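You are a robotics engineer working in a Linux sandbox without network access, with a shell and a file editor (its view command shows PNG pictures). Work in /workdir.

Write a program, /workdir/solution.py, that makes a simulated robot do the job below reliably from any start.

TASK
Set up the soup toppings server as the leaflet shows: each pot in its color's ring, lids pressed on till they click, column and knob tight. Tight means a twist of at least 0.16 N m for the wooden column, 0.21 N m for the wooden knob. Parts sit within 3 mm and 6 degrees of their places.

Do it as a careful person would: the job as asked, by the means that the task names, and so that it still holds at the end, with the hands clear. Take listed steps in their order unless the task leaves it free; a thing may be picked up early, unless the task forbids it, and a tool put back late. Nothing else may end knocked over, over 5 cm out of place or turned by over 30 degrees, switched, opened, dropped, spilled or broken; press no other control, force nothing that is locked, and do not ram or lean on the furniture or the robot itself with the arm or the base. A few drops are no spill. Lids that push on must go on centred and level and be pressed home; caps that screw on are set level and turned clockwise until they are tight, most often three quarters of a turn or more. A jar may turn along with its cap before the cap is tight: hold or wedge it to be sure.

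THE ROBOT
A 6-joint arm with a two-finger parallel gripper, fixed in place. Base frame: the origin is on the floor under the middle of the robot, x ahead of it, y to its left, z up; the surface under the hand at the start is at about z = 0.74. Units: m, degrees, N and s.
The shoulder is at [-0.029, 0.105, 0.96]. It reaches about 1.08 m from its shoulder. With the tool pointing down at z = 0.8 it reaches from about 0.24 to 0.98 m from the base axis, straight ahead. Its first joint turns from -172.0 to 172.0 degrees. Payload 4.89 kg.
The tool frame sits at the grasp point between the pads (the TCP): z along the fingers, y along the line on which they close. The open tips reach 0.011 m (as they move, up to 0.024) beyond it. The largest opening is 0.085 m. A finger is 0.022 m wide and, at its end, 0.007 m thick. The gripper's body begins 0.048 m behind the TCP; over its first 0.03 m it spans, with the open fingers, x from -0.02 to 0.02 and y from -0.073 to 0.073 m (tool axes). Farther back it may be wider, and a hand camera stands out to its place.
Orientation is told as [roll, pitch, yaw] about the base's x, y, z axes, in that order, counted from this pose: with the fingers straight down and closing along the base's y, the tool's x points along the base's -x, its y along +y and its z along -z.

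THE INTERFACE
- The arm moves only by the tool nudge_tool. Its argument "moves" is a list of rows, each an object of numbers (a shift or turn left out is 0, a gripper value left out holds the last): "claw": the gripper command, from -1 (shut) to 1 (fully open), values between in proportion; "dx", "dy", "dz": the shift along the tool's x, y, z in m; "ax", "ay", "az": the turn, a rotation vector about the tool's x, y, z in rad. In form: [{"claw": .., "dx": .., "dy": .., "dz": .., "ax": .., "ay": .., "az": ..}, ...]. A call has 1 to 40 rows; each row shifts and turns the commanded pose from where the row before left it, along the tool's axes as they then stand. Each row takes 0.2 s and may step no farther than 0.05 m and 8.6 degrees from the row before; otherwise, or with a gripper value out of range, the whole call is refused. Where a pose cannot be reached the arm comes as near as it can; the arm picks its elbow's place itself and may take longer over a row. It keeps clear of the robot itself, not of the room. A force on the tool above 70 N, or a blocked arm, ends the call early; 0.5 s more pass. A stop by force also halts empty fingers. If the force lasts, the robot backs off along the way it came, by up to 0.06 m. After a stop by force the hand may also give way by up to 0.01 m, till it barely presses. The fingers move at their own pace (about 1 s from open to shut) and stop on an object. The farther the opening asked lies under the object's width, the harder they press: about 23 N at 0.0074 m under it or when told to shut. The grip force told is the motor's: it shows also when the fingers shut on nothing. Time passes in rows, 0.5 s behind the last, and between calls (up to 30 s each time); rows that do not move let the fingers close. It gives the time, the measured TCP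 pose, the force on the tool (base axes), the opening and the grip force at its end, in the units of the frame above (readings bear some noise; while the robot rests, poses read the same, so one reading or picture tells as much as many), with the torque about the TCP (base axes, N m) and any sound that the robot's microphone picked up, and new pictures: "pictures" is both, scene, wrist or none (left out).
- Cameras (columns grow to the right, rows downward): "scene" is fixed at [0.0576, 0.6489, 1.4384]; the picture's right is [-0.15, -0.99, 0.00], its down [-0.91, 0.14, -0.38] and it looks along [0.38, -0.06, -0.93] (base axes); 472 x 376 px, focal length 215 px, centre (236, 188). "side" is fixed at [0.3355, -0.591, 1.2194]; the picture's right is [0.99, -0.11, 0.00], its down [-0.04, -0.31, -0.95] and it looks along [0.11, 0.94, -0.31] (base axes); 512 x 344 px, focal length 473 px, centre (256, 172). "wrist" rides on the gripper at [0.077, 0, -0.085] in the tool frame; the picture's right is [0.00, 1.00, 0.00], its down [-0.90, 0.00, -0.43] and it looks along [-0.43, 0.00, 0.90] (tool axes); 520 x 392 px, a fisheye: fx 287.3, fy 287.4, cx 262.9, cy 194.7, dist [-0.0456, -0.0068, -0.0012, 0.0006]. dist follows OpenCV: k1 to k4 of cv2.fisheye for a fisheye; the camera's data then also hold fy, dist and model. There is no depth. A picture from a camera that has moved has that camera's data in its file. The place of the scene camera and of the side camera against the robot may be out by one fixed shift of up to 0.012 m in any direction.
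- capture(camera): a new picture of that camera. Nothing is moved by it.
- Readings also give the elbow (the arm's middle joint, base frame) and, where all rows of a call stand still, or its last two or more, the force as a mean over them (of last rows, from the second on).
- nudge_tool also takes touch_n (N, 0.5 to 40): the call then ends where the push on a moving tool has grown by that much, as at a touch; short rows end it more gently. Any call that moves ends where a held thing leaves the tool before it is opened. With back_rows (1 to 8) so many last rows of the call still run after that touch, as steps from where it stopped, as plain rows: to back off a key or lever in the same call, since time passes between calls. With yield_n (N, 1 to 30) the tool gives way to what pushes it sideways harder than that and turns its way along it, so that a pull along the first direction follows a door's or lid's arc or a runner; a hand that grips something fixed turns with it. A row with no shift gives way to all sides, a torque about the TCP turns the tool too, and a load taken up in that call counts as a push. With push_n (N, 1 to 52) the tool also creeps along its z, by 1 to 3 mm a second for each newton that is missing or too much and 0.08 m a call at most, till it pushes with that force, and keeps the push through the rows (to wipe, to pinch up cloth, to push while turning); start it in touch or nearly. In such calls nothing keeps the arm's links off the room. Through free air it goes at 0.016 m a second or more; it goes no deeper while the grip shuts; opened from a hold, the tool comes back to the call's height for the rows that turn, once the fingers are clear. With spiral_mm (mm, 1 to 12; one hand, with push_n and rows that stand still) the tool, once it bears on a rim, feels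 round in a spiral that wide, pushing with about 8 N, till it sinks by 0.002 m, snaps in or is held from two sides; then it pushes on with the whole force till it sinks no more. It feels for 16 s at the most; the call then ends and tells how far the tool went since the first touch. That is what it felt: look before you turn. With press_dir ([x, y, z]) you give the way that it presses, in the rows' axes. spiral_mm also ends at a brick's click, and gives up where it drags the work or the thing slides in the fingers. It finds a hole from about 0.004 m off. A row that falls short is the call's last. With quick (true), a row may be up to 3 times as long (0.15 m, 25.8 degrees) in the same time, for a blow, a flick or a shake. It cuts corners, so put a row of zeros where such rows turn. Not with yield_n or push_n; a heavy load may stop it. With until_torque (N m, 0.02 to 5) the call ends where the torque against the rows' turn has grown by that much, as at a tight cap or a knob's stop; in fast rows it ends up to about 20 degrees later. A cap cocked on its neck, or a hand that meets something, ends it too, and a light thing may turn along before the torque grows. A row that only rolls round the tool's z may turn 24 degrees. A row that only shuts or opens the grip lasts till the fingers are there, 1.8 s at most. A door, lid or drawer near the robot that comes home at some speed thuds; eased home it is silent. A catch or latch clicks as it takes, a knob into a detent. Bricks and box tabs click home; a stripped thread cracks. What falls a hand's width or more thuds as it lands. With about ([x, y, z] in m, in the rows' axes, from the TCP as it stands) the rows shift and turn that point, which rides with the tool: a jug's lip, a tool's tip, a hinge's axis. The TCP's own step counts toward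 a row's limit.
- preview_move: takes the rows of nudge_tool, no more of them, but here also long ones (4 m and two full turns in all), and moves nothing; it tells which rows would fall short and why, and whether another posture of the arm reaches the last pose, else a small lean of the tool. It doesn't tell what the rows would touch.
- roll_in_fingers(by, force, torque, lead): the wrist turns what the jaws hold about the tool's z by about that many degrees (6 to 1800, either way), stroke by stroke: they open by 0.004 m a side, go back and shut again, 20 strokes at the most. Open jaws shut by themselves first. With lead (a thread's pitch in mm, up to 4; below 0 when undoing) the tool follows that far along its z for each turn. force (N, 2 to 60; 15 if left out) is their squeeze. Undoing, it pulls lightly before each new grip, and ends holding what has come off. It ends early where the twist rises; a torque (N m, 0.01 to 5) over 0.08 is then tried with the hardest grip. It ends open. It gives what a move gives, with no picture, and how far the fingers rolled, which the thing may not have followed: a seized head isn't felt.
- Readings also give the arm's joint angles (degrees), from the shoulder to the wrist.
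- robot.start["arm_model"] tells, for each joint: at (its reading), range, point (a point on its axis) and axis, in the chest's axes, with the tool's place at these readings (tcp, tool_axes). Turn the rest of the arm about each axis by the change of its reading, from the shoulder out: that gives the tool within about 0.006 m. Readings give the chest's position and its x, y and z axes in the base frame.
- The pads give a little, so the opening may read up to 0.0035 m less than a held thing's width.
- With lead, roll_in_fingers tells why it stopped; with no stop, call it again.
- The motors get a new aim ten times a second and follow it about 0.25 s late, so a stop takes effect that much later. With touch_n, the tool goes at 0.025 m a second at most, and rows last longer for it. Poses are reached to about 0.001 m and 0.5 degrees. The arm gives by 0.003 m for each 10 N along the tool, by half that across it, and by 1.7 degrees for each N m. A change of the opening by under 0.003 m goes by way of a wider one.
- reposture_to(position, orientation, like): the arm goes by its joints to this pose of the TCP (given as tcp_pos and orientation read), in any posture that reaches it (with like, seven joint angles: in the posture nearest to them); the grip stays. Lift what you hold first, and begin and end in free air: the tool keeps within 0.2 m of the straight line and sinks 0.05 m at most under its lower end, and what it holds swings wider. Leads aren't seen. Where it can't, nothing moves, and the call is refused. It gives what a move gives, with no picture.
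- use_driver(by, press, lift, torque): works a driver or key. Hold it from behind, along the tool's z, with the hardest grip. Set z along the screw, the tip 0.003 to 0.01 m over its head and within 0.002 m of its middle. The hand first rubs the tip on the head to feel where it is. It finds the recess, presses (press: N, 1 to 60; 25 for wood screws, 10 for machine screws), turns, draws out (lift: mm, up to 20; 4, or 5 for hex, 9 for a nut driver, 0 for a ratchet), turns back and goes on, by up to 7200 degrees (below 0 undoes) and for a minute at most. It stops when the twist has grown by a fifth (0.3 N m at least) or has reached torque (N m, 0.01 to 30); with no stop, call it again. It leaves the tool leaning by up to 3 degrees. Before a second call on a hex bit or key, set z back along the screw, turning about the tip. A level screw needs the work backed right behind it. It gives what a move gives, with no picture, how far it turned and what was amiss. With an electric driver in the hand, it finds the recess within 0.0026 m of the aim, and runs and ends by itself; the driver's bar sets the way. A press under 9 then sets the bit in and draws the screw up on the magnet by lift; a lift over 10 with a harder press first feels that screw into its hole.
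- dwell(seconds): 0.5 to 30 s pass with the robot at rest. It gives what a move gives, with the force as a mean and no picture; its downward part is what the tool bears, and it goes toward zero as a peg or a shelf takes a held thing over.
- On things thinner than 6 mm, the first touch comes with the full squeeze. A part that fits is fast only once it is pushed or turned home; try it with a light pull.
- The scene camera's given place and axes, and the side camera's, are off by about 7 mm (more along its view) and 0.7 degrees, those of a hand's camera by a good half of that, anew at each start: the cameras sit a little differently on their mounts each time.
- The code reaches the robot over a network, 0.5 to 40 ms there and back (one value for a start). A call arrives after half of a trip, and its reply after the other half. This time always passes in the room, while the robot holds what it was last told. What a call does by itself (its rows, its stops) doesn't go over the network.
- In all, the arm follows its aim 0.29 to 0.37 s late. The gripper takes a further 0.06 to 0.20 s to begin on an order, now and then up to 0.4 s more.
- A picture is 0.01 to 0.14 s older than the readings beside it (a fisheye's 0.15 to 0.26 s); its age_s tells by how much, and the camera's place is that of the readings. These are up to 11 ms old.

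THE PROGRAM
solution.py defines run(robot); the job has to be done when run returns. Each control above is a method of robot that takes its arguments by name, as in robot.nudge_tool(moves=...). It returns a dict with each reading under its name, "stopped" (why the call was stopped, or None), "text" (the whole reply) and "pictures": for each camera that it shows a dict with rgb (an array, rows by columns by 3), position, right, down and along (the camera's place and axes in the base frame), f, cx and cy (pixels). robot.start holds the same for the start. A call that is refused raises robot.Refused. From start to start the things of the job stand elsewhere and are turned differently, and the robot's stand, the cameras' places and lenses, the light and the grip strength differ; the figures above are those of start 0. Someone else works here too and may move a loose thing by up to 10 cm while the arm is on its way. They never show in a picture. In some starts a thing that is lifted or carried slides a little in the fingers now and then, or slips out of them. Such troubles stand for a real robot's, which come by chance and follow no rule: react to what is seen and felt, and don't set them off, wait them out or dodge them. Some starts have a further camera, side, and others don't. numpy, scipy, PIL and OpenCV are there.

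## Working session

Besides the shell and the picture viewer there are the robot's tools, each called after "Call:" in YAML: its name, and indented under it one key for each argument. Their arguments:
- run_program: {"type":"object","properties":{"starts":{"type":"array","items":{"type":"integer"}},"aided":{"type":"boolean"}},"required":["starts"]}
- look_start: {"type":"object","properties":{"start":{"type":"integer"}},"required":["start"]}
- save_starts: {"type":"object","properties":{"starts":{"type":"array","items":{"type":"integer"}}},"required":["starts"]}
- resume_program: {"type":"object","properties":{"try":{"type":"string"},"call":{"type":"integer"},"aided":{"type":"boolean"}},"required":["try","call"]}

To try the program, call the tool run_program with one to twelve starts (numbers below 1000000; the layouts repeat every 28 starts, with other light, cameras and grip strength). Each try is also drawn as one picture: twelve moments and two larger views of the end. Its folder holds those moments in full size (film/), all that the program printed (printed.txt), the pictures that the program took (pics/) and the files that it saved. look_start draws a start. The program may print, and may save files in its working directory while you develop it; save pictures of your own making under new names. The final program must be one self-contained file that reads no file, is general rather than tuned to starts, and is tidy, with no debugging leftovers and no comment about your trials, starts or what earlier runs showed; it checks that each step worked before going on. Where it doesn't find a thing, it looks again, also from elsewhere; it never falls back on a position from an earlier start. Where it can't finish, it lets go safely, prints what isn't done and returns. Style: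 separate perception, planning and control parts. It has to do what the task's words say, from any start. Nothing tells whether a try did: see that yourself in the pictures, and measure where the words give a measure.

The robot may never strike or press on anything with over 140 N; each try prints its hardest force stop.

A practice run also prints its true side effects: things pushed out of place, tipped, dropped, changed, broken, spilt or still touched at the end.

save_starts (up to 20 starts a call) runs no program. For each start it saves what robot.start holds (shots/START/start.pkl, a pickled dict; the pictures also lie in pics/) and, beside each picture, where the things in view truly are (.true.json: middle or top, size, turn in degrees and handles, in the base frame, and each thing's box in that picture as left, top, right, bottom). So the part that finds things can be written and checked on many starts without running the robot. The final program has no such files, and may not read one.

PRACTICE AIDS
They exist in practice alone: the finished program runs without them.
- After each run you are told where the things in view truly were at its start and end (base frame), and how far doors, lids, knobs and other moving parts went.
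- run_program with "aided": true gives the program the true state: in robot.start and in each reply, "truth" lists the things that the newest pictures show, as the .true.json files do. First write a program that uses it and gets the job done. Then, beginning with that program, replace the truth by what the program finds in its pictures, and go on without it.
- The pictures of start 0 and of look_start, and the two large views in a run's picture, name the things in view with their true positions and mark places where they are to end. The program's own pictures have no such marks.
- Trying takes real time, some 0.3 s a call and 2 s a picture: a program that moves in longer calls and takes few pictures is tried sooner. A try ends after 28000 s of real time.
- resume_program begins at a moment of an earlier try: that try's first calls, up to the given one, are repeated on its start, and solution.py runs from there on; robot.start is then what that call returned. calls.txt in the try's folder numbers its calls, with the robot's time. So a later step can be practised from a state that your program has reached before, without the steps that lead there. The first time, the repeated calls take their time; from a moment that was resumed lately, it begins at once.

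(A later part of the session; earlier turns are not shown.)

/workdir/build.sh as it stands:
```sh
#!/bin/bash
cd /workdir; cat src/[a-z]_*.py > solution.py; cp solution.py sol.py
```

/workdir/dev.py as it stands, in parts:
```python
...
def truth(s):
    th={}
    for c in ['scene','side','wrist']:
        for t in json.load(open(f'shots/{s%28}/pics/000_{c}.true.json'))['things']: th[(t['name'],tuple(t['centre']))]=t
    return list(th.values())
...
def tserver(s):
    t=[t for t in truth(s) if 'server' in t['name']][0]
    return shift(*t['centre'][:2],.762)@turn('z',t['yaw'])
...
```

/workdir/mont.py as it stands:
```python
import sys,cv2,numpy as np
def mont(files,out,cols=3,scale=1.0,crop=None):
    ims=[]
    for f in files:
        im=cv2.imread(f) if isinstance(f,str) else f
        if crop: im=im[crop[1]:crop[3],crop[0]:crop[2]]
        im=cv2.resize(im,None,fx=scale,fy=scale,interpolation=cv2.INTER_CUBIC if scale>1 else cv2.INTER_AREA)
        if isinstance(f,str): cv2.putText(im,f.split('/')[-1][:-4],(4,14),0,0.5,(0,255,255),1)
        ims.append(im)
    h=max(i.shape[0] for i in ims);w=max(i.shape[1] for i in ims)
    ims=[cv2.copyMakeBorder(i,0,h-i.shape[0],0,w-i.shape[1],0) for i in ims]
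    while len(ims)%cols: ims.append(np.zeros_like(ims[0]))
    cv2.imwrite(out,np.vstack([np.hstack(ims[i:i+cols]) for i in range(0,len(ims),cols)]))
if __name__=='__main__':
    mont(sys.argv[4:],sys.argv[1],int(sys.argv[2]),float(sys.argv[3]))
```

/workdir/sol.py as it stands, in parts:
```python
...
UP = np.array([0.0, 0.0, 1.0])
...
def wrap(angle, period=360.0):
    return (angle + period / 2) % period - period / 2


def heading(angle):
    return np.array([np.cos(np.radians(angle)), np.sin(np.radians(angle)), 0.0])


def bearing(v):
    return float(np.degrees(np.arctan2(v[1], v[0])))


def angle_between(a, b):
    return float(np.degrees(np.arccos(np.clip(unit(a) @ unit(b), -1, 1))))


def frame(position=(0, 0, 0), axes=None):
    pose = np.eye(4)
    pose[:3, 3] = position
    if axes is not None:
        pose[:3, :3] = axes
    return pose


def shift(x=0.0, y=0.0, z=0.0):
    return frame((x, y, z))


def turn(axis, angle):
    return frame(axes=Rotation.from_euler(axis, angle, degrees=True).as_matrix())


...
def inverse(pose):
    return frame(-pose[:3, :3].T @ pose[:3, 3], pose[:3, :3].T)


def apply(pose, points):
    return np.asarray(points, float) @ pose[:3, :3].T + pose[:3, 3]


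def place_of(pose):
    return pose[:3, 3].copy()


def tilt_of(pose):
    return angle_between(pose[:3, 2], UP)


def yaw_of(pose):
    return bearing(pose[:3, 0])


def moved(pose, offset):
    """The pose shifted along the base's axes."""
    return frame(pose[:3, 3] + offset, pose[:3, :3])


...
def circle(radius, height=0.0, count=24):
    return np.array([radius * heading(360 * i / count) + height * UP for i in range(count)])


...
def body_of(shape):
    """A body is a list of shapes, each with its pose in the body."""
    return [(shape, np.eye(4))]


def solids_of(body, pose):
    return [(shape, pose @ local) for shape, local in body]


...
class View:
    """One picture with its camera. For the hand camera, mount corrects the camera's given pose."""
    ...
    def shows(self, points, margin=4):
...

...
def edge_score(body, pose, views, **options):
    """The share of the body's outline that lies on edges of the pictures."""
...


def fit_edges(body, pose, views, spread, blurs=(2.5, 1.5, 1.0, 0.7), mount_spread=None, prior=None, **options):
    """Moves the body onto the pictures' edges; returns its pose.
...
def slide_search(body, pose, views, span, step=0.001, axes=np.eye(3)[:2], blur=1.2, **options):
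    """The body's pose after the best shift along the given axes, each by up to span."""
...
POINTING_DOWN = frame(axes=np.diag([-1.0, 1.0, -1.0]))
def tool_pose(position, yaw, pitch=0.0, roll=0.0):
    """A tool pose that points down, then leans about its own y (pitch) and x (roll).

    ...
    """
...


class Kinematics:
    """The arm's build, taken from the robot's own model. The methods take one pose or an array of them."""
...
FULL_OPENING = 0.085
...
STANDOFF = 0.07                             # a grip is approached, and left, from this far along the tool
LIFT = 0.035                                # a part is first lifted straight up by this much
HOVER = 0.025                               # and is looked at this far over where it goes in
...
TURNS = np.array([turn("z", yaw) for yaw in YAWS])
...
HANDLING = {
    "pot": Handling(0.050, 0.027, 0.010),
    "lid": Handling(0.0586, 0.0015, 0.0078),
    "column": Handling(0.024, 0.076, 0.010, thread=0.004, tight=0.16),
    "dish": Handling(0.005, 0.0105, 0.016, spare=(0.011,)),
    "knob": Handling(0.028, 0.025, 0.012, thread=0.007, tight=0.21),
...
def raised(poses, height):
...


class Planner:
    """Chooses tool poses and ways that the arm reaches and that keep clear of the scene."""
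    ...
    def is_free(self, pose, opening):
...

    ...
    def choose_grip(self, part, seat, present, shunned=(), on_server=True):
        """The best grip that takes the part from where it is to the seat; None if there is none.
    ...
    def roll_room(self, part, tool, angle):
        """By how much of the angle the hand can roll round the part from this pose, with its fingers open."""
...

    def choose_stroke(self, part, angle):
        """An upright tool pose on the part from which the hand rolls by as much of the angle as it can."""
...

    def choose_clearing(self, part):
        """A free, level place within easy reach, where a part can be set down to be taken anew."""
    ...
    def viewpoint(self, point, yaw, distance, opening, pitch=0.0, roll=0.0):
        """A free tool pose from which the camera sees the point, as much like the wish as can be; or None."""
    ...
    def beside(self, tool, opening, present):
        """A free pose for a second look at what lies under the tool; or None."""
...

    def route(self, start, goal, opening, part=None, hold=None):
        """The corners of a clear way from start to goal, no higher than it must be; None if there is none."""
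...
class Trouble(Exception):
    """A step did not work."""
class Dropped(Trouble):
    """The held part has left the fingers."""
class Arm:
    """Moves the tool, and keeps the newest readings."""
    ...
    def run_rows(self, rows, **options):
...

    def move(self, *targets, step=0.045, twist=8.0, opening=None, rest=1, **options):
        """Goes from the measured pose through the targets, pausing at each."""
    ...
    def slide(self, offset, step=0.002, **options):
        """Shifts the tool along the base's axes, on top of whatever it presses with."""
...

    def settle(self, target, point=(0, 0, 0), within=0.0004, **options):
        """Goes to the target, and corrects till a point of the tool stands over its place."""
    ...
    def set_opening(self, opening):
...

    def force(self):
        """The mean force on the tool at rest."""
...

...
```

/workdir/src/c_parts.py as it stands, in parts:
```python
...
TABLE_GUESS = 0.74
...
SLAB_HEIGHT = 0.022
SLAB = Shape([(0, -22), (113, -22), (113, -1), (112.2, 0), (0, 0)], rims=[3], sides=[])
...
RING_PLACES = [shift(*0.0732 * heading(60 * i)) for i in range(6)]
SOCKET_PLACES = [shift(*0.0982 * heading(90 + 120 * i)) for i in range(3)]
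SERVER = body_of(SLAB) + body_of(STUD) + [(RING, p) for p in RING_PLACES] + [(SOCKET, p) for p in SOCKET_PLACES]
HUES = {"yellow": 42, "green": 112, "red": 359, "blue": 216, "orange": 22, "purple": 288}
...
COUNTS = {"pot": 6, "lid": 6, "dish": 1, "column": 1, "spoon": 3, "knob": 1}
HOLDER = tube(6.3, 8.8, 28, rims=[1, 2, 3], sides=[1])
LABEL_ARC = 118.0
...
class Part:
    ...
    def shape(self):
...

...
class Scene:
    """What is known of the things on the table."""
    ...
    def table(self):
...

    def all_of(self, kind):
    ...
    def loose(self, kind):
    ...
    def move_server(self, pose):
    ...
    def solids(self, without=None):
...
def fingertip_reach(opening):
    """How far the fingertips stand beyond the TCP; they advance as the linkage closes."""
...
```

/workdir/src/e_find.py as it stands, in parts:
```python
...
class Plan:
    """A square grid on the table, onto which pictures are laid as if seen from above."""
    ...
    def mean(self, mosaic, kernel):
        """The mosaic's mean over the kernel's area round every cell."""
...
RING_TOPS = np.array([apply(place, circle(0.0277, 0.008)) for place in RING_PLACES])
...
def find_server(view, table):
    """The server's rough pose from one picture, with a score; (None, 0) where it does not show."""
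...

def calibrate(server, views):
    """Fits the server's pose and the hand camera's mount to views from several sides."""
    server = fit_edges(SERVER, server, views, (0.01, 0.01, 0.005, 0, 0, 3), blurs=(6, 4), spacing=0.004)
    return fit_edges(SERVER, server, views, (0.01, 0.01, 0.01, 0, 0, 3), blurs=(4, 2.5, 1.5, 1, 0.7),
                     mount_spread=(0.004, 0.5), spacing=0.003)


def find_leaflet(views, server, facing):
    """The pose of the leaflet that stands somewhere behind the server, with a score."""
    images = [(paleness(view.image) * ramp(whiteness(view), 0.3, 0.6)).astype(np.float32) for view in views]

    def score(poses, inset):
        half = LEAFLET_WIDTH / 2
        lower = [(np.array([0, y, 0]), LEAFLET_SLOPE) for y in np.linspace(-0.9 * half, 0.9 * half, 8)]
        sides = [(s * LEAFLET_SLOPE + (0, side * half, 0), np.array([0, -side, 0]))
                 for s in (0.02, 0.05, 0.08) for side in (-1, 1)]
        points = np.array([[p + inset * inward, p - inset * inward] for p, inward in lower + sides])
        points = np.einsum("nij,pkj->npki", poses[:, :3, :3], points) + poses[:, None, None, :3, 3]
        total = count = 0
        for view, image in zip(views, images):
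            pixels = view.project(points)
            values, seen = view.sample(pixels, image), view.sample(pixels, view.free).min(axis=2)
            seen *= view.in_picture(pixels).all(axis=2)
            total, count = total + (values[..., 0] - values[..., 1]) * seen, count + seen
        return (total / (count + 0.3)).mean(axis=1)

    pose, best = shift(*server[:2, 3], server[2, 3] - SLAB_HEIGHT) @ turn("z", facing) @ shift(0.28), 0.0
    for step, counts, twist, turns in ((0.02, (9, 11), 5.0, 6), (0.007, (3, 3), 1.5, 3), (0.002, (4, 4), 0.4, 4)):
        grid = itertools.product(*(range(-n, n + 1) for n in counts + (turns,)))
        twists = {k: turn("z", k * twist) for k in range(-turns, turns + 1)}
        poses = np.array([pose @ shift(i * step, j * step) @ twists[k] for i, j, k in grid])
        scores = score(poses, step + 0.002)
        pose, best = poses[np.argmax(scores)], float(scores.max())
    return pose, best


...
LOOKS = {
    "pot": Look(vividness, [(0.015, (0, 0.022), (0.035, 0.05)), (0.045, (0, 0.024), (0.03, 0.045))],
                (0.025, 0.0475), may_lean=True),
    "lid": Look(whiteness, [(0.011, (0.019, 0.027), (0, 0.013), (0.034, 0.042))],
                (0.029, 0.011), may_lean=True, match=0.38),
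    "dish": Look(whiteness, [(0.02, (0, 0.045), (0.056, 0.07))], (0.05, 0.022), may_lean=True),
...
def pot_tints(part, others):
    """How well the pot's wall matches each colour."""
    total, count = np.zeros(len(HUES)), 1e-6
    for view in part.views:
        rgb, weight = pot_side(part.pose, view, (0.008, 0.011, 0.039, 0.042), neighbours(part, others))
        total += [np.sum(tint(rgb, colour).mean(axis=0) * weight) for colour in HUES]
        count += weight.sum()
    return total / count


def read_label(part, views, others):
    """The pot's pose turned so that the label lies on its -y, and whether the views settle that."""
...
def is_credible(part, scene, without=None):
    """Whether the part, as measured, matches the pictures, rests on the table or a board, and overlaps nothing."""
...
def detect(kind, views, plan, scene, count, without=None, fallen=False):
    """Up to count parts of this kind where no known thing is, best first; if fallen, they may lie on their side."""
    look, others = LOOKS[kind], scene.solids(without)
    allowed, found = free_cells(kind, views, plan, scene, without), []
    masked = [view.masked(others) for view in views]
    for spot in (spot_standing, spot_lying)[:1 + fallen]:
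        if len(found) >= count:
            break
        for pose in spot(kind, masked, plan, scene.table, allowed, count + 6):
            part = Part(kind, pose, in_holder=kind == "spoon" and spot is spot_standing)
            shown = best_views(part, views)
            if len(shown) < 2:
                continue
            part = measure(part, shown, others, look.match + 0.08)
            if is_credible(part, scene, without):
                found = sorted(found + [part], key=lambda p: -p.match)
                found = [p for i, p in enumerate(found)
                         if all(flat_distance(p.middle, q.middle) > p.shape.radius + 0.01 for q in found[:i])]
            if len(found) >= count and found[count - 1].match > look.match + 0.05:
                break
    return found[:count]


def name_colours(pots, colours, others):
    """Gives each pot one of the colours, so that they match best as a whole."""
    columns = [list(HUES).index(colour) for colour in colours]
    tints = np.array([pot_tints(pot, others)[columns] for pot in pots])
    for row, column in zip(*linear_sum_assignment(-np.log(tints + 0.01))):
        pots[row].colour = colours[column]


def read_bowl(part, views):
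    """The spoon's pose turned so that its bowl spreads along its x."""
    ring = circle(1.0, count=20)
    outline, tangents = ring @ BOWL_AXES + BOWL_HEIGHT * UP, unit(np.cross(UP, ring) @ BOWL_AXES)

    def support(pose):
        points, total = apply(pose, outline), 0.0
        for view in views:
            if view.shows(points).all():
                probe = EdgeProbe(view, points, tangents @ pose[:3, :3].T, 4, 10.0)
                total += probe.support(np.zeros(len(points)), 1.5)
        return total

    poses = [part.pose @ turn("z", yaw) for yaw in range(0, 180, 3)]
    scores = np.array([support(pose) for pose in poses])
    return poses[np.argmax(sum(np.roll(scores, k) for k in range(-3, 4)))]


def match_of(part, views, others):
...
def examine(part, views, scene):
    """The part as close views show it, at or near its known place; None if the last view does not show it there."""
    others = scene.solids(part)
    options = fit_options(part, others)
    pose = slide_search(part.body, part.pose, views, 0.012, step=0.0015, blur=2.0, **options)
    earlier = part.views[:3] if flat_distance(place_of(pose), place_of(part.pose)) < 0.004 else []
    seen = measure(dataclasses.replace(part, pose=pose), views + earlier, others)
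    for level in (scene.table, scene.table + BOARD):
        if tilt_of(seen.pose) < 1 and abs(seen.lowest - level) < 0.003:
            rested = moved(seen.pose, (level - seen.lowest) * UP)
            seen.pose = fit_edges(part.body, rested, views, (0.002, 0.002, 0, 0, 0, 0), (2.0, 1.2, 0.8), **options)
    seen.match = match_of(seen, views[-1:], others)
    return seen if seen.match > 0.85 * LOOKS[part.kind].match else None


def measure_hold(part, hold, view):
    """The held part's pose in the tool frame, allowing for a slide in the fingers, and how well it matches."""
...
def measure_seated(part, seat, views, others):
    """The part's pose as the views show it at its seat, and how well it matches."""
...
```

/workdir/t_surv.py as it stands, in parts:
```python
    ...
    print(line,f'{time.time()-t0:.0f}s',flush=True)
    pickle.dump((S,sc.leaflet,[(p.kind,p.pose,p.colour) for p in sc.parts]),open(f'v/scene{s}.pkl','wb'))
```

```bash
cd /workdir && cat > src/k_lookout.py <<'E'


# ======================================================================================
# Task: looking round
# ======================================================================================

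SURVEY_HEIGHT = 1.06
# Distance from the robot, and bearing from the server's.
SURVEY_STOPS = [(0.45, -14), (0.45, -44), (0.68, -46), (0.80, -32), (0.80, -15),
                (0.80, 15), (0.80, 32), (0.68, 46), (0.45, 44), (0.45, 14)]
# Yaw from the server's bearing, pitch, roll and distance.
CALIBRATION_STOPS = [(-110, 10, 0, 0.29), (-50, 25, 0, 0.25), (0, -10, 0, 0.27), (0, 10, 20, 0.28),
                     (50, 25, 0, 0.30), (110, 10, -15, 0.26)]


class Lookout:
    """Takes the hand, with its camera, from place to place, and keeps the scene up to date."""

    def __init__(self, arm):
        self.arm = arm
        self.scene = Scene(shift(*arm.pose[:2, 3], TABLE_GUESS + SLAB_HEIGHT))
        self.planner = Planner(arm.kinematics, self.scene)
        self.held = self.hold = None    # the part in the hand, and its pose in the tool frame

    def bearing_of(self, point):
        return bearing(point - self.arm.kinematics.origin)

    def travel(self, goal, opening=None):
        """Goes to the goal by a clear way; the last leg starts afresh from the measured pose."""
        widest = max(self.arm.opening, opening or 0.0)
        corners = self.planner.route(self.arm.pose, goal, widest, self.held, self.hold)
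        if corners is None:
            raise Trouble("no clear way for the hand")
        corners = [pose for pose, before in zip(corners, [self.arm.pose] + corners)
                   if not np.allclose(pose, before, atol=1e-4)] or [goal]
        stopped = len(corners) > 1 and self.arm.move(*corners[:-1], opening=opening)
        if stopped or self.arm.move(goal, step=0.035, opening=opening):
            raise Trouble(f"the hand was stopped on its way: {self.arm.reading['stopped']}")
        if self.held and self.arm.opening < HANDLING[self.held.kind].width - 0.004:
            raise Dropped("the fingers are empty")

    def look_from(self, pose, opening=None):
        self.travel(pose, opening)
        return self.arm.view()

    def look_at(self, point, stops):
        """Views of the point; each stop is a yaw from its bearing, a pitch, a roll and a distance."""
        opening, views = None if self.held else FULL_OPENING, []
        for yaw, pitch, roll, distance in stops:
            pose = self.planner.viewpoint(point, self.bearing_of(point) + yaw, distance, FULL_OPENING, pitch, roll)
            if pose is not None:
                views.append(self.look_from(pose, opening))
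        return views

    def high_pose(self, distance, direction, yaw=0.0, height=SURVEY_HEIGHT):
        xy = (self.arm.kinematics.origin + distance * heading(direction))[:2]
        return tool_pose((*xy, height), direction + yaw)

    def sweep(self, yaw=0.0, height=SURVEY_HEIGHT):
        """Views of the whole table."""
        middle = self.bearing_of(place_of(self.scene.server))
        poses = [self.high_pose(distance, middle + aside, yaw, height) for distance, aside in SURVEY_STOPS]
        return [self.look_from(pose, FULL_OPENING) for pose in poses if self.planner.is_free(pose, FULL_OPENING)]

    def sweeps(self):
        """Ever new sets of views of the table, lower than the first and from other sides."""
        for yaw, height in ((35, 0.96), (-35, 0.98), (0, 0.93)):
            yield self.sweep(yaw, height)

    def spot_server(self, guess):
        """The server's rough pose, sought from high up: first where it is guessed, then farther round."""
        for aside, distance in ((0, 0.5), (0, 0.62), (-30, 0.5), (30, 0.5), (60, 0.5), (-60, 0.5)):
            view = self.look_from(self.high_pose(distance, self.bearing_of(guess) + aside))
            pose, score = find_server(view, self.scene.table)
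            if score > 0.15:
                return pose
        raise Trouble("the server is not to be seen")

    def survey(self):
        """Finds the server, the leaflet and the parts, and fits the hand camera's mount."""
        arm, scene = self.arm, self.scene
        guess, _ = find_server(View(arm.robot.start["pictures"]["scene"]), TABLE_GUESS)
        arm.move(raised(arm.pose, max(SURVEY_HEIGHT - arm.pose[2, 3], 0)), opening=FULL_OPENING)
        scene.server = self.spot_server(place_of(arm.pose if guess is None else guess))
        views = self.sweep()
        facing = self.bearing_of(place_of(scene.server))
        scene.leaflet = find_leaflet(views, scene.server, facing)
        scene.server = fit_server(scene.server, showing(views, scene.server), ())
        views += self.look_at(place_of(scene.server), CALIBRATION_STOPS)
        scene.server, arm.mount = calibrate(scene.server, showing(views, scene.server))
        for view in views:
            view.mount = arm.mount
        scene.leaflet = find_leaflet(views, scene.server, facing)
        if not self.add_parts(views, COUNTS):
            self.add_parts(views + next(self.sweeps()), COUNTS)

    def add_parts(self, views, kinds):
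        """Looks in the views for the parts that are not yet known; returns whether all are known now."""
        scene = self.scene
        plan = Plan(place_of(scene.server), 0.72)
        for kind in kinds:
            missing = COUNTS[kind] - len(scene.all_of(kind))
            if missing:
                scene.parts += detect(kind, views, plan, scene, missing, fallen=kind == "knob")
                if kind == "pot":
                    name_colours(scene)
        return all(len(scene.all_of(kind)) == COUNTS[kind] for kind in kinds)

    def need_all(self, kind):
        """Makes sure that all the parts of this kind are known."""
        if len(self.scene.all_of(kind)) < COUNTS[kind] and not any(self.add_parts(v, [kind]) for v in self.sweeps()):
            raise Trouble(f"a {kind} is not to be seen")

    def search(self, part, near):
        """Finds a part anew that is not where it was: first round the given place, then on the whole table."""
        spot = np.r_[near[:2], self.scene.table]
        nearby = self.look_at(spot, [(-45, 0, 0, 0.32), (0, 5, 0, 0.36), (45, 0, 0, 0.32), (0, -15, 0, 0.30)])
        plans = Plan(spot, 0.2), Plan(place_of(self.scene.server), 0.72)
        for views, plan in zip(itertools.chain([nearby], self.sweeps()), (plans[0], *[plans[1]] * 3)):
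            found = detect(part.kind, views, plan, self.scene, 1, without=part, fallen=True)
            if found and (part.kind != "pot" or has_colour(found[0], part.colour, self.scene.solids(part))):
                part.pose, part.views, part.in_holder = found[0].pose, found[0].views, found[0].in_holder
                part.turn_known = False
                return
        raise Trouble(f"the {part.name} is not to be seen")

    def check_server(self, view):
        """Whether the server is still where it was; if not, it is measured anew."""
        scene = self.scene

        def others():
            held = solids_of(self.held.body, self.arm.pose @ self.hold) if self.held else []
            return [solid for part in scene.parts if part.placed for solid in solids_of(part.body, part.pose)] + held

        if server_is_at(scene.server, view, others()):
            return True
        scene.move_server(self.spot_server(place_of(scene.server)))
        views = self.look_at(place_of(scene.server), [(-50, 10, 0, 0.36), (0, 0, 0, 0.34), (50, 10, 0, 0.36)])
        scene.move_server(fit_server(scene.server, views, others()))
        return False
E
cat > src/m_task.py <<'E'


# ======================================================================================
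# Task: handling the parts
# ======================================================================================

# Where a part is tried, one place after the other, if it does not go in at once.
SEARCH_PATTERN = [np.zeros(3)] + [r * heading(a) for r, first in ((0.001, 0), (0.002, 30))
                                  for a in first + np.array([0, 180, 60, 240, 120, 300])]


class Fitter(Lookout):
    """Takes a part, sets it in its place, and makes sure that it sits there."""

    ATTEMPTS = 6

    def install(self, part, seat_in_server):
        """Brings the part to its seat, which is given in the server's frame."""
        for attempt in range(self.ATTEMPTS):
            try:
                turned = self.pick_up(part, self.scene.server @ seat_in_server)
                self.set_in(seat_in_server @ turned)
                if self.check_seated(part):
                    return
                print(f"The {part.name} does not sit right; taking it again.")
            except Dropped:
                print(f"The {part.name} slipped out of the fingers; looking for it.")
                self.held = self.hold = None
                part.pose = shift(*self.arm.pose[:2, 3], self.scene.table)
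                self.search(part, place_of(part.pose))
        raise Trouble(f"the {part.name} does not stay in its place")

    def pick_up(self, part, seat):
        """Takes the part so that it can go to its seat; returns how it will be turned there."""
        for _ in range(3):
            grip = self.take(part, seat, on_server=True)
            if grip:
                return grip.turn
            clearing = self.planner.choose_clearing(part)
            grip = None if clearing is None else self.take(part, clearing, on_server=False)
            if not grip:
                break
            self.set_down(clearing @ grip.turn)
        raise Trouble(f"the {part.name} cannot be gripped where it is")

    def take(self, part, seat, on_server):
        """Grips and lifts the part; returns the grip, or None if none suits the seat."""
        shunned = []
        for _ in range(self.ATTEMPTS):
            grip = self.planner.choose_grip(part, seat, self.arm.pose, shunned, on_server)
            if grip and not self.inspect(part, grip):
                print(f"The {part.name} is not where it was; looking for it.")
                self.search(part, part.middle)
                continue
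            grip = self.planner.choose_grip(part, seat, self.arm.pose, shunned, on_server)
            if not grip:
                return None
            if self.grasp(part, part.pose @ grip.tool, grip.opening):
                self.lift(part, grip)
                return grip
            shunned.append(self.arm.pose[:3, 1])
        raise Trouble(f"the fingers get no hold on the {part.name}")

    def inspect(self, part, grip):
        """Measures the part from close by; returns whether it is still there."""
        approach = part.pose @ grip.tool @ shift(z=-STANDOFF)
        poses = self.planner.beside(approach, grip.opening, self.arm.pose), approach
        wide = max(grip.opening, 0.06)
        views = [self.look_from(pose, wide if self.planner.is_free(pose, wide) else grip.opening)
                 for pose in poses if pose is not None]
        seen = examine(part, views, self.scene)
        if seen is None:
            return False
        part.pose, part.views = seen.pose, seen.views
        if part.kind == "spoon" and not part.lying:
            part.pose = read_bowl(part, views)
        if part.kind == "pot" and not part.lying:
            part.pose, _ = read_label(part, part.views, self.scene.solids(part))
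        return True

    def grasp(self, part, tool, opening):
        """Goes down to the tool pose and shuts the fingers; returns whether they hold the part."""
        arm, approach = self.arm, tool @ shift(z=-STANDOFF)
        self.travel(approach, opening)
        arm.move(tool @ shift(z=-0.005), step=0.005, touch_n=3) or arm.settle(tool, within=0.0009, touch_n=4)
        if np.linalg.norm(place_of(arm.pose) - place_of(tool)) < 0.0022:
            if -0.004 < arm.set_opening(0) - HANDLING[part.kind].width < 0.003:
                return True
            arm.set_opening(opening)
        arm.move(approach, step=0.015)
        return False

    def lift(self, part, grip):
        """Takes the gripped part straight up; the pads have centred it between them."""
        off = apply(inverse(self.arm.pose), place_of(part.pose @ grip.tool))
        self.held, self.hold = part, moved(inverse(grip.tool), off * (1, 0, 1))
        if part.in_holder:
            self.scene.fixtures += solids_of(body_of(HOLDER), part.pose)
        elif part.shape.radius > 0.02 and tilt_of(part.pose) < 1 and part.lowest < self.scene.table + 0.002:
            self.scene.clearings.append(shift(*part.pose[:2, 3], self.scene.table))
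        part.in_holder = part.placed = False
        part.views = []
        self.arm.move(raised(self.arm.pose, LIFT), step=0.012)

    def hover(self, seat, height):
        """Brings the held part over the seat and measures how it sits in the fingers; returns the view."""
        view = self.look_from(raised(seat, height) @ inverse(self.hold))
        self.hold, match = measure_hold(self.held, self.hold, view)
        return view

    def gap_over(self, seat):
        return (self.arm.pose @ self.hold)[2, 3] - seat[2, 3]

    def sink(self, seat, force=3.0):
        """Lowers the held part till it meets something; returns how far over the seat it then is."""
        self.arm.slide(-(max(self.gap_over(seat), 0) + 0.002 + 0.0004 * force) * UP, touch_n=force)
        return self.gap_over(seat)

    def aim_at(self, seat, height):
        self.arm.settle(raised(seat, height) @ inverse(self.hold), point=place_of(self.hold), touch_n=5)

    def set_down(self, place):
        """Stands the held part on a free place of the table."""
        part = self.held
        self.hover(place, HOVER + 0.02)
        self.aim_at(place, 0.005)
        self.sink(place)
        self.let_go(place)
        part.views = []

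    def let_go(self, pose):
        """Opens the fingers and draws the hand back; the part is left at the given pose."""
        part, self.held, self.hold = self.held, None, None
        part.pose = pose
        self.arm.set_opening(HANDLING[part.kind].release)
        self.withdraw()

    def withdraw(self):
        self.arm.move(self.arm.pose @ shift(z=-STANDOFF), step=0.018)

    def set_in(self, seat_in_server):
        """Sets the held part into its seat, fastens it as it needs, and lets go."""
        part, handling = self.held, HANDLING[self.held.kind]
        for _ in range(4):
            seat = self.scene.server @ seat_in_server
            if self.check_server(self.hover(seat, handling.entry + HOVER)) and self.insert(seat):
                break
            self.arm.move(raised(self.arm.pose, HOVER), step=0.012)
        else:
            raise Trouble(f"the {part.name} does not go into its place")
        part.pose = seat
        if handling.tight:
            self.screw_down(seat)
        if part.kind == "lid":
            self.sink(seat, force=10.0)
        self.let_go(seat)
        if part.kind == "lid" and "snap" not in self.arm.sounds:
            self.press_lid(part)
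        part.placed = True

    def insert(self, seat):
        """Lowers the held part into its seat, feeling for the way in; returns whether it got there."""
        arm, handling = self.arm, HANDLING[self.held.kind]
        arm.sounds = ""
        for offset in SEARCH_PATTERN:
            self.aim_at(moved(seat, offset), handling.entry + 0.003)
            unloaded = arm.force()
            gap = self.sink(seat)
            if gap > handling.entry - 0.0025 and handling.tight:
                arm.run_rows([{}, {}, {}], push_n=8, spiral_mm=3)
                gap = self.gap_over(seat)
            if gap < handling.entry - 0.0025:
                break
        else:
            return False
        for _ in range(6):
            if gap < handling.thread + 0.0013 or self.held.kind == "lid":
                return True
            aside = (arm.force() - unloaded) * (1, 1, 0)
            arm.slide(0.0003 * aside * min(1.0, 3.0 / np.linalg.norm(aside)) + 0.0005 * UP)
            gap = self.sink(seat)
        return gap < handling.thread + 0.003

    def press_lid(self, lid):
        """Presses a lid home with both fingertips on its rim."""
        opening = 0.04
        tips = shift(z=lid.shape.height) @ POINTING_DOWN @ shift(z=-fingertip_reach(opening))
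        tool = min(lid.pose @ TURNS @ tips, key=lambda pose: abs(self.arm.kinematics.roll(pose)))
        self.travel(raised(tool, 0.03), opening)
        self.arm.settle(raised(tool, 0.009), within=0.001)
        self.arm.slide(-0.02 * UP, touch_n=25)
        self.withdraw()

    def check_seated(self, part):
        """Whether pictures show the part on its seat; its pose is then the measured one."""
        seat, others = part.pose, self.scene.solids(part)
        views = [self.arm.view()]
        for stops in ([(40, -10, 0, 0.24)], [(-40, -10, 0, 0.24)], []):
            pose, match = measure_seated(part, seat, views, others)
            off = np.linalg.norm(apply(pose, part.shape.height / 2 * UP) - apply(seat, part.shape.height / 2 * UP))
            print("SEATED", part.name, np.round(place_of(inverse(seat) @ pose) * 1000, 1), round(tilt_of(pose), 1), round(match, 2))
            if match > LOOKS[part.kind].match and off < 0.0022 and tilt_of(pose) < 3:
                part.pose, part.views = shift(*pose[:2, 3], seat[2, 3]) @ turn("z", yaw_of(seat)), views
                return True
            views += self.look_at(part.middle, stops)
        part.pose, part.placed = pose, False
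        return False

    def regrip(self, part, angle):
        """Takes the standing part anew, upright, so that the hand can roll by as much of the angle as may be."""
        arm = self.arm
        tool = self.planner.choose_stroke(part, angle)
        arm.set_opening(HANDLING[part.kind].width + 0.014)
        arm.roll(arm.kinematics.roll(tool) - arm.kinematics.roll(arm.pose))
        arm.settle(tool, within=0.0005)
        unloaded = arm.twist(2)
        if abs(arm.set_opening(0) - HANDLING[part.kind].width) > 0.004:
            raise Trouble(f"the fingers get no hold on the {part.name}")
        self.hold = inverse(arm.pose) @ part.pose
        return unloaded

    def screw_down(self, seat):
        """Turns the held part down its thread, stroke by stroke, and then tight."""
        arm, part, handling = self.arm, self.held, HANDLING[self.held.kind]
        turned = 0.0
        for stroke in range(14):
            part.pose = raised(seat, max(handling.thread - turned / 360 * THREAD_PITCH, 0))
            if stroke or angle_between(arm.pose[:3, 2], -UP) > 2:
                self.regrip(part, 360)
                arm.slide(-THREAD_PITCH * UP)
            before = arm.kinematics.roll(arm.pose)
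            stopped = arm.roll(self.planner.roll_room(part, arm.pose, 360), until_torque=0.1)
            turned += arm.kinematics.roll(arm.pose) - before
            if stopped and turned > 0.5 * 360 * handling.thread / THREAD_PITCH:
                part.pose = seat
                if self.tighten(part):
                    return
        raise Trouble(f"the {part.name} does not get tight")

    def tighten(self, part):
        """Twists in small steps till the wrist feels well over the twist that makes the part tight."""
        arm, tight = self.arm, HANDLING[part.kind].tight
        unloaded, most = self.regrip(part, 180), 0.0
        arm.roll(90, pace=3, until_torque=tight)
        for _ in range(30):
            twist = arm.twist(1) - unloaded
            if twist > tight:
                twist = arm.twist(5) - unloaded
                most = max(most, twist)
                if twist > tight + 0.06:
                    break
            arm.roll(2.5)
        print("TIGHT", part.name, round(most, 3), round(unloaded, 3))
        return most > tight + 0.02

    def face_label(self, pot):
        """Turns a pot in its ring till its label faces the way that the leaflet shows."""
        ahead = yaw_of(self.scene.server) + 90 - self.bearing_of(pot.middle)
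        for _ in range(3):
            views = list(pot.views)
            for aside in (0, 60, -60, 180):
                pose, margin = read_label(pot, views, self.scene.solids(pot))
                if margin > 4:
                    break
                views += self.look_at(pot.middle, [(wrap(ahead + aside), -10, 0, 0.2)])
            pose, margin = read_label(pot, views, self.scene.solids(pot))
            error = wrap(yaw_of(pose) - yaw_of(self.scene.server))
            print("LABEL", pot.name, round(error, 1), round(margin, 1), len(views))
            if abs(error) < 3.5 or margin < 1:
                return
            tool = self.planner.choose_stroke(pot, error)
            if not self.grasp(pot, tool, HANDLING["pot"].width + 0.01):
                return
            self.arm.roll(self.planner.roll_room(pot, tool, error), pace=10)
            self.arm.set_opening(HANDLING["pot"].release)
            self.withdraw()
            if not self.check_seated(pot):
                raise Trouble(f"the {pot.name} has left its ring")


# ======================================================================================
# Task: the leaflet's steps
# ======================================================================================

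class Assembly(Fitter):
    """The steps of the leaflet, in its order."""

    def easiest(self, kind, seat_of):
        """Of the loose parts of this kind, the one that can be gripped best."""
        def cost(part):
            grip = self.planner.choose_grip(part, self.scene.server @ seat_of(part), self.arm.pose)
            return grip.cost if grip else np.inf

        self.need_all(kind)
        return min(self.scene.loose(kind), key=cost)

    def set_pots(self):
        def ring_of(pot):
            return RING_PLACES[list(HUES).index(pot.colour)]

        for _ in range(COUNTS["pot"]):
            pot = self.easiest("pot", ring_of)
            self.install(pot, ring_of(pot))
            self.face_label(pot)

    def press_on_lids(self):
        for pot in self.scene.all_of("pot"):
            seat = inverse(self.scene.server) @ raised(pot.pose, LID_SEAT)
            self.install(self.easiest("lid", lambda _: seat), seat)

    def stack(self, kind):
        self.need_all(kind)
        self.install(self.scene.all_of(kind)[0], shift(z=STACK_SEATS[kind]))

    def set_spoons(self):
        for socket in SOCKET_PLACES:
            self.install(self.easiest("spoon", lambda _: socket), socket)

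    def steps(self):
        return [("finding the parts", self.survey),
                ("the pots in their rings", self.set_pots),
                ("the lids on the pots", self.press_on_lids),
                ("the column", lambda: self.stack("column")),
                ("the dish", lambda: self.stack("dish")),
                ("the knob", lambda: self.stack("knob")),
                ("the spoons in their sockets", self.set_spoons)]

    def stand_clear(self):
        """Sets down whatever is in the hand, and takes the hand up and away from the server."""
        if self.held:
            on_its_thread = HANDLING[self.held.kind].tight and self.gap_over(self.held.pose) < 0.015
            clearing = None if on_its_thread else self.planner.choose_clearing(self.held)
            if clearing is None:
                self.sink(shift(z=self.scene.table))
                self.let_go(self.arm.pose @ self.hold)
            else:
                self.set_down(clearing @ turn("z", yaw_of(self.arm.pose @ self.hold)))
        self.travel(self.high_pose(0.42, self.bearing_of(place_of(self.scene.server))))


def run(robot):
    job = Assembly(Arm(robot))
    steps = job.steps()
    for done, (name, step) in enumerate(steps):
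        try:
            step()
        except (Trouble, robot.Refused) as trouble:
            print(f"Stopped: {trouble}. Not done: {', '.join(name for name, _ in steps[done:])}.")
            break
        print(f"Done: {name}.")
    try:
        job.stand_clear()
    except (Trouble, robot.Refused) as trouble:
        print(f"The hand could not be taken clear: {trouble}.")
E
python3 - <<'E'
p='src/e_find.py';s=open(p).read()
a=s.index('def calibrate(');b=s.index('def find_leaflet')
s=s[:a]+'''def showing(views, server):
    """The views that show most of the server."""
    return [view for view in views if view.shows(apply(server, circle(SLAB.radius))).mean() > 0.6]


def fit_server(server, views, others):
    """The server's pose fitted to the views from a rough one."""
    server = slide_search(SERVER, server, views, 0.016, step=0.002, blur=2.5, spacing=0.004, others=others)
    return fit_edges(SERVER, server, views, (0.01, 0.01, 0, 0, 0, 3), (4, 2.5, 1.5, 1), spacing=0.004, others=others)


def calibrate(server, views):
    """The server's pose and the hand camera's mount, fitted to views from several sides."""
    server = fit_edges(SERVER, server, views, (0.01, 0.01, 0.005, 0, 0, 3), blurs=(6, 4), spacing=0.004)
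    server = fit_edges(SERVER, server, views, (0.01, 0.01, 0.01, 0, 0, 3), blurs=(4, 2.5, 1.5, 1, 0.7),
                       mount_spread=(0.004, 0.5), spacing=0.003)
    return server, views[0].mount


def server_is_at(server, view, others):
    """Whether a close view shows the server at this pose."""
    pose = fit_edges(SERVER, server, [view], (0.003, 0.003, 0, 0, 0, 2), (4, 2, 1), spacing=0.003, others=others)
    match = edge_score(SERVER, pose, [view], spacing=0.003, others=others)
    print("SERVER", np.round(place_of(inverse(server) @ pose) * 1000, 1), round(wrap(yaw_of(pose) - yaw_of(server)), 2), round(match, 2))
    return match > 0.25 and np.linalg.norm(apply(pose, RING_TOPS) - apply(server, RING_TOPS), axis=2).max() < 0.002


'''+s[b:]
s=s.replace('stands somewhere behind the server, with a score.','stands somewhere behind the server.')
s=s.replace('''    pose, best = shift(*server[:2, 3], server[2, 3] - SLAB_HEIGHT) @ turn("z", facing) @ shift(0.28), 0.0''','''    pose = shift(*server[:2, 3], server[2, 3] - SLAB_HEIGHT) @ turn("z", facing) @ shift(0.28)''')
s=s.replace('''        scores = score(poses, step + 0.002)
        pose, best = poses[np.argmax(scores)], float(scores.max())
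    return pose, best''','''        pose = poses[np.argmax(score(poses, step + 0.002))]
    return pose''')
a=s.index('def name_colours');b=s.index('def read_bowl')
s=s[:a]+'''def name_colours(scene):
    """Gives each loose pot one of the colours that are left, so that they match best as a whole."""
    pots = scene.loose("pot")
    taken = [pot.colour for pot in scene.all_of("pot") if pot.placed]
    left = [colour for colour in HUES if colour not in taken]
    tints = [pot_tints(pot, scene.solids(pot)) for pot in pots]
    costs = np.array([[-np.log(tint_of[colour] + 0.01) for colour in left] for tint_of in tints]).reshape(len(pots), len(left))
    for row, column in zip(*linear_sum_assignment(costs)):
        pots[row].colour = left[column]


def has_colour(pot, colour, others):
    tints = pot_tints(pot, others)
    return tints[colour] > 0.3 * max(tints.values())


'''+s[b:]
s=s.replace('    return total / count\n','    return dict(zip(HUES, total / count))\n')
open(p,'w').write(s)
p='src/c_parts.py';s=open(p).read()
s=s.replace('''HOLDER =''','''LID_SEAT = 0.0402
STACK_SEATS = {"column": 0.0, "dish": 0.105, "knob": 0.109}
THREAD_PITCH = 0.001
HOLDER =''')
open(p,'w').write(s)
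p='src/k_lookout.py';s=open(p).read()
s=s.replace("                part.turn_known = False\n","")
open(p,'w').write(s)
E
./build.sh; cat > t_plan.py <<'E'
from dev import *
import time,os
for s in eval(os.environ.get('S','range(28)')):
    st=pickle.load(open(f'shots/{s}/start.pkl','rb'));S=tserver(s);T=truth(s);k=Kinematics(st)
    sc=Scene(S);t0=time.time()
    try:
        _,sc.leaflet,P=pickle.load(open(f'v/scene{s}.pkl','rb'));sc.parts=[Part(a,b,c,in_holder=a=='spoon') for a,b,c in P if tilt_of(b)<40]
    except FileNotFoundError: continue
    for p in sc.all_of('spoon'): p.pose=frame(place_of(p.pose))@turn('z',yaw_of(sc.leaflet)-90)
    pl=Planner(k,sc);now=tool_pose([.3,.3,1.06],45);line=f'{s}:'
    def do(kind,seat_of):
        global now,line
        if not sc.loose(kind): return
        c=[(pl.choose_grip(p,S@seat_of(p),now),p) for p in sc.loose(kind)]
        g,p=min(c,key=lambda x:x[0].cost if x[0] else 1e9)
        if not g: line+=f' {kind[0]}NONE';p.pose=S@seat_of(p);p.placed=True;return
        ap=p.pose@g.tool@shift(z=-STANDOFF);b=pl.beside(ap,g.opening,now)
        r0=pl.route(now,b if b is not None else ap,g.opening);r1=pl.route(b,ap,g.opening) if b is not None else None
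        seat=S@seat_of(p)@g.turn
        r2=pl.route(raised(p.pose@g.tool,LIFT),raised(seat,HANDLING[kind].entry+HOVER)@g.tool,HANDLING[kind].width,p,inverse(g.tool))
        line+=f" {kind[0]}{g.cost:.0f}/{angle_between(g.tool[:3,2],-UP):.0f}"+('T' if kind in('pot','spoon') and abs(wrap(yaw_of(g.turn),180))>1 else '')+''.join('!' if r is None else '' for r in (r0,r1,r2))+(f'h{(r2[0][2,3]-.74)*100:.0f}' if r2 else '')
        p.pose=seat;p.placed=True;p.in_holder=False;now=seat@g.tool@shift(z=-STANDOFF)
    for i in range(6): do('pot',lambda p:RING_PLACES[list(HUES).index(p.colour)])
    for r in RING_PLACES: do('lid',lambda p:raised(r,LID_SEAT))
    for kd in STACK_SEATS: do(kd,lambda p:shift(z=STACK_SEATS[kd]))
    for r in SOCKET_PLACES: do('spoon',lambda p:r)
    print(line,round(time.time()-t0),flush=True)
E
(S='SURV[::2]' OMP_NUM_THREADS=1 python3 - < t_plan.py > /tmp/a.txt 2>&1 & S='SURV[1::2]' OMP_NUM_THREADS=1 python3 - < t_plan.py > /tmp/b.txt 2>&1; wait); cat /tmp/a.txt /tmp/b.txt
```

```text
1: p1/0h12 p1/0h14 p1/0h12 p1/0h14 p1/0h12 p2/16h13 l3/0h12 l3/0h12 l3/0h12 l3/0h12 l4/0h16 lNONE c0/0h20 d7/38h20 k0/0h22 s5/32h15 s1/0h26 s1/0h16 51
3: p0/0h12 p0/0h12 p1/0h12 p1/0h12 p0/0h12 p4/24h19 l3/0h12 l3/0h12 l3/0h12 l3/8h12 l6/0h12 lNONE c1/0h20 d7/38h20 k0/0h22 s6/32h25 s1/0h16 s1/0h18 50
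5: p0/0h12 p1/0h12 p1/0h12 p1/0h14 p1/0h14 p1/8h19 l3/0h12 l6/0h12 l6/0h12 l7/0h12 l8/0h16 lNONE c0/0h20 d7/38h20 k0/0h22 s5/32h15 s1/0h26 s0/0h16 49
7: p0/0h12 p0/0h12 p0/0h12 p0/0h12 p0/0h14 p2/16h21 l3/0h12 l4/0h12 l5/0h12 l9/16h12 lNONE lNONE c1/0h20 d7/38h20 k0/0h22 s6/32h17 s1/0h16 s1/0h26 51
9: p0/0h12 p0/0h12 p0/0h12 p0/0h14 p0/0h14 p6/24Th21 l3/0h12 l3/0h12 l3/0h12 l3/0h12 l3/0h18 l4/0h12 c1/0h20 d7/38h20 k0/0h22 s8/32h17 s1/8h16 50
11: p0/0h12 p0/0h12 p0/0h12 p0/0h12 p0/0h14 p5/24h21 l3/0h12 l3/0h12 l4/16h16 l4/0h12 l5/0h12 l5/0h12 c1/0h20 d7/38h20 k0/0h22 s8/32h17 s1/0h16 s1/0h20 53
19: p0/0h12 p0/0h12 p0/0h18 p1/0h10 p1/0h14 p2/16h21 l3/0h12 l3/0h12 l3/0h12 l4/0h12 l5/16h18 lNONE c0/0h20 d7/38h20 k0/0h22 s5/32h17 s1/0h16 s1/0h22 52
2: p0/0h12 p0/0h12 p1/0h14 p1/0h12 p0/0h14 p1/0h14 l3/0h12 l3/0h12 l3/0h12 l6/16h12 l7/0h12 l8/0h12 c0/0h20 d7/38h20 s6/32h25 s1/0h18 s1/0h16 49
4: p1/0h12 p1/0h12 p1/0h12 p1/0h14 p1/0h12 p1/8h15 l3/0h12 l3/0h12 l4/0h12 l4/0h12 lNONE lNONE c0/0h20 d7/38h20 k0/0h22 s6/32h17 s1/0h20 42
6: p0/0h12 p0/0h12 p1/0h12 p1/0h12 p4/24h19 l3/0h12 l3/0h12 l3/0h12 l5/0h12 l6/0h12 lNONE c0/0h20 d7/38h20 k0/0h22 s6/32h25 s1/0h16 s1/0h16 43
8: p0/0h18 p0/0h12 p0/0h12 p0/0h12 p0/0h20 p0/0h14 l3/0h12 l3/0h12 l3/0h12 l6/0h12 lNONE lNONE c0/0h20 d7/38h20 k0/0h22 s6/32h17 s1/0h16 s1/0h26 58
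10: p0/0h12 p0/0h12 p1/0h14 p1/0h12 p4/24h21 p7/32h21 l3/0h12 l3/0h12 l3/0h12 l3/0h12 l4/0h12 l4/0h12 c0/0h20 d8/38h20 k0/0h22 s5/32h15 s1/0h20 s1/0h18 54
12: p0/0h12 p0/0h12 p0/0h12 p0/0h12 p0/0h18 p0/8h15 l3/0h12 l3/0h14 l3/0h12 l9/0h12 lNONE lNONE c1/0h20 d7/38h20 k0/0h22 s6/32h17 s1/0h16 s0/0h24 58
16: p0/0h12 p0/0h12 p0/0h12 p0/0h14 p0/0h12 p1/0h14 l3/0h12 l3/0h12 l3/0h12 l3/0h12 l5/16h12 l7/0h12 c1/0h20 d7/38h20 k0/0h22 s8/32h17 s0/0h16 s1/0h20 48
21: p0/0h12 p0/0h12 p0/0h12 p0/0h12 p3/24h15 p8/32Th21 l3/0h12 l3/0h12 l3/0h12 l3/0h12 l4/0h12 l4/16h12 c1/0h20 d7/38h20 kNONE s8/32h17 s1/0h16 s1/0h20 54
```

```bash
cd /workdir && python3 - <<'E'
p='src/e_find.py';s=open(p).read()
s=s.replace('''            if is_credible(part, scene, without):
''','''            if is_credible(part, scene, without):
                part.pose = moved(part.pose, max(scene.table - part.lowest, 0) * UP)
''')
s=s.replace('''    seen.match = match_of(seen, views[-1:], others)
''','''    seen.match = match_of(seen, views[-1:], others)
    seen.pose = moved(seen.pose, max(scene.table - seen.lowest, 0) * UP)
''')
open(p,'w').write(s)
s=open('t_plan.py').read()
s=s.replace("    pl=Planner","    for p in sc.parts: p.pose=moved(p.pose,max(.74-p.lowest,0)*UP)\n    pl=Planner")
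open('t_plan.py','w').write(s)
E
cat > dbg_head.py <<'E'


# ---- development wrapper
import pickle, time, traceback
class LogRobot:
    def __init__(s,r): s.r=r; s.start=r.start; s.Refused=r.Refused; s.n=0; s.f=open('trace.txt','w'); s.pics=0; s.t0=time.time()
    def __getattr__(s,name):
        def f(**kw):
            import sys
            d=getattr(s.r,name)(**kw); s.n+=1
            fr=sys._getframe(1); st=[]
            while fr and fr.f_code.co_name not in ('run','_run'):
                st.append(fr.f_code.co_name); fr=fr.f_back
            st=[x for x in st if x not in('call','run_rows','<lambda>','<listcomp>')][:4][::-1]
            o={k:v for k,v in kw.items() if k not in('moves','pictures')}
            if d.get('pictures'):
                s.pics+=1
            print(f"#{s.n} t{d['t']} {'>'.join(st)} r{len(kw.get('moves',[]))} {o if o else ''} {d['tcp_pos']} {d['orientation']} F{d.get('mean force',d['force'])} T{d['ft_torque']} w{d['gripper_width']}",'PIC' if d.get('pictures') else '',(d['stopped'] or '').split(';')[0].replace('the force on the tool changed by as much as was asked','touch'),d.get('heard') or '',file=s.f,flush=True)
            return d
        return f
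import builtins
def print(*a,**k):
    if 'file' in k: return builtins.print(*a,**k)
    builtins.print('   >>',*a,file=ROBOT.f,flush=True)
    if not (isinstance(a[0],str) and a[0].isupper()) and not str(a[0]).startswith('Done'): builtins.print(f'#{ROBOT.n}',*a)
def dump(name,*things):
    import zlib
    def pack(x):
        if isinstance(x,View): return ('view',cv2.imencode('.png',x.rgb)[1],{k:v for k,v in x.__dict__.items() if k not in('rgb','image','free')})
        if isinstance(x,Part): return ('part',{k:pack(v) for k,v in x.__dict__.items()})
        if isinstance(x,Scene): return ('scene',x.server,x.leaflet,[pack(dataclasses.replace(p,views=[])) for p in x.parts],[p for _,p in x.fixtures],x.clearings)
        if isinstance(x,list): return [pack(y) for y in x]
        return x
    pickle.dump([pack(t) for t in things],open(f'd{ROBOT.n:04d}_{name}.pkl','wb'))
_examine=examine
def examine(part,views,scene):
    dump('examine',part,views,scene); s=_examine(part,views,scene)
    print('EXAMINE',part.name,np.round(place_of(part.pose),4),'NONE' if s is None else f'{np.round((place_of(s.pose)-place_of(part.pose))*1000,1)} t{tilt_of(s.pose):.0f} m{s.match:.2f}')
    return s
_measure_hold=measure_hold
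def measure_hold(part,hold,view):
    dump('hold',part,hold,view); h,m=_measure_hold(part,hold,view)
    print('HOLD',part.name,np.round((place_of(h)-place_of(hold))*1000,1),f'{angle_between(h[:3,2],hold[:3,2]):.1f} m{m:.2f}')
    return h,m
_detect=detect
def detect(kind,views,plan,scene,count,without=None,fallen=False):
    if kind=='pot' or without is not None or len(scene.parts)>=17 and kind!='knob' or any(p.placed for p in scene.parts): dump('detect_'+kind,views,scene,without)
    f=_detect(kind,views,plan,scene,count,without,fallen)
    print('DETECT',kind,count,[f'{np.round(place_of(p.pose),3)} t{tilt_of(p.pose):.0f} m{p.match:.2f}' for p in f])
    return f
_measure_seated=measure_seated
def measure_seated(part,seat,views,others):
    dump('seated',part,seat,views); return _measure_seated(part,seat,views,others)
_choose=Planner.choose_grip
def _choose_grip(self,part,seat,present,shunned=(),on_server=True):
    import sys
    g=_choose(self,part,seat,present,shunned,on_server)
    if sys._getframe(1).f_code.co_name=='take': print('GRIP',part.name,g and f'cost {g.cost:.1f} pitch {angle_between(g.tool[:3,2],-UP):.0f} open {g.opening:.3f} turn {yaw_of(g.turn):.0f}')
    return g
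Planner.choose_grip=_choose_grip
_run=run
def run(robot):
    global ROBOT
    ROBOT=LogRobot(robot)
    try: _run(ROBOT)
    except Exception: builtins.print(traceback.format_exc()[-1200:])
    builtins.print(f'calls {ROBOT.n} pics {ROBOT.pics} cpu {time.process_time():.0f} wall {time.time()-ROBOT.t0:.0f}')
E
cat > dbg.sh <<'E'
#!/bin/bash
cd /workdir; ./build.sh; cat dbg_head.py >> solution.py; python3 -m py_compile solution.py
E
chmod +x dbg.sh; ./dbg.sh
cat >> dev.py <<'E'
def unpack(x):
    if isinstance(x,list): return [unpack(y) for y in x]
    if isinstance(x,tuple) and x and isinstance(x[0],str):
        if x[0]=='view':
            v=View.__new__(View);v.__dict__.update(x[2]);v.rgb=cv2.imdecode(x[1],1);v.image=cv2.GaussianBlur(v.rgb.astype(np.float32),(0,0),0.6);return v
        if x[0]=='part': return Part(**{k:unpack(v) for k,v in x[1].items()})
        if x[0]=='scene': return Scene(x[1],x[2],unpack(x[3]),[(HOLDER,p) for p in x[4]],x[5])
    return x
def load(pattern):
    return unpack(pickle.load(open(sorted(glob.glob(pattern))[0],'rb')))
E
(S='[1,4,7]' OMP_NUM_THREADS=1 python3 - < t_plan.py > /tmp/a.txt 2>&1 & S='[8,12,5]' OMP_NUM_THREADS=1 python3 - < t_plan.py > /tmp/b.txt 2>&1; wait); cat /tmp/a.txt /tmp/b.txt; df -h /workdir | tail -1; du -sh runs
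```

```text
1: p1/0h12 p1/0h14 p1/0h12 p1/0h14 p1/0h12 p2/16h13 l3/0h12 l3/0h12 l3/0h12 l3/0h12 l3/0h16 l3/0h12 c0/0h20 d7/38h20 k0/0h22 s5/32h15 s1/0h26 s1/0h16 52
4: p1/0h12 p1/0h12 p1/0h12 p1/0h14 p1/0h12 p1/8h15 l3/0h12 l3/0h12 l3/0h12 l3/0h12 l3/0h12 l3/0h12 c0/0h20 d7/38h20 k0/0h22 s6/32h17 s1/0h20 42
7: p0/0h12 p0/0h12 p0/0h12 p0/0h12 p0/0h14 p2/16h21 l3/0h12 l3/0h12 l3/0h12 l3/0h12 l3/0h12 l3/8h18 c1/0h20 d7/38h20 k0/0h22 s6/32h17 s1/0h16 s1/0h26 50
8: p0/0h18 p0/0h12 p0/0h12 p0/0h12 p0/0h20 p0/0h14 l3/0h12 l3/0h12 l3/0h12 l3/0h12 l3/0h12 l3/0h12 c1/0h20 d7/38h20 k0/0h22 s6/32h17 s1/0h16 s1/0h26 60
12: p0/0h12 p0/0h12 p0/0h12 p0/0h12 p0/0h18 p0/8h15 l3/0h12 l3/0h12 l3/0h12 l3/0h12 l3/0h12 l3/0h18 c1/0h20 d7/38h20 k0/0h22 s6/32h17 s1/0h16 s0/0h24 56
5: p0/0h12 p1/0h12 p1/0h12 p1/0h14 p1/0h14 p1/8h19 l3/0h12 l3/0h12 l3/0h12 l3/0h12 l3/0h12 l3/0h12 c0/0h20 d7/38h20 k0/0h22 s5/32h15 s1/0h26 s0/0h16 49
/dev/vda        252G  1.9G   80G   3% /
390M	runs
```

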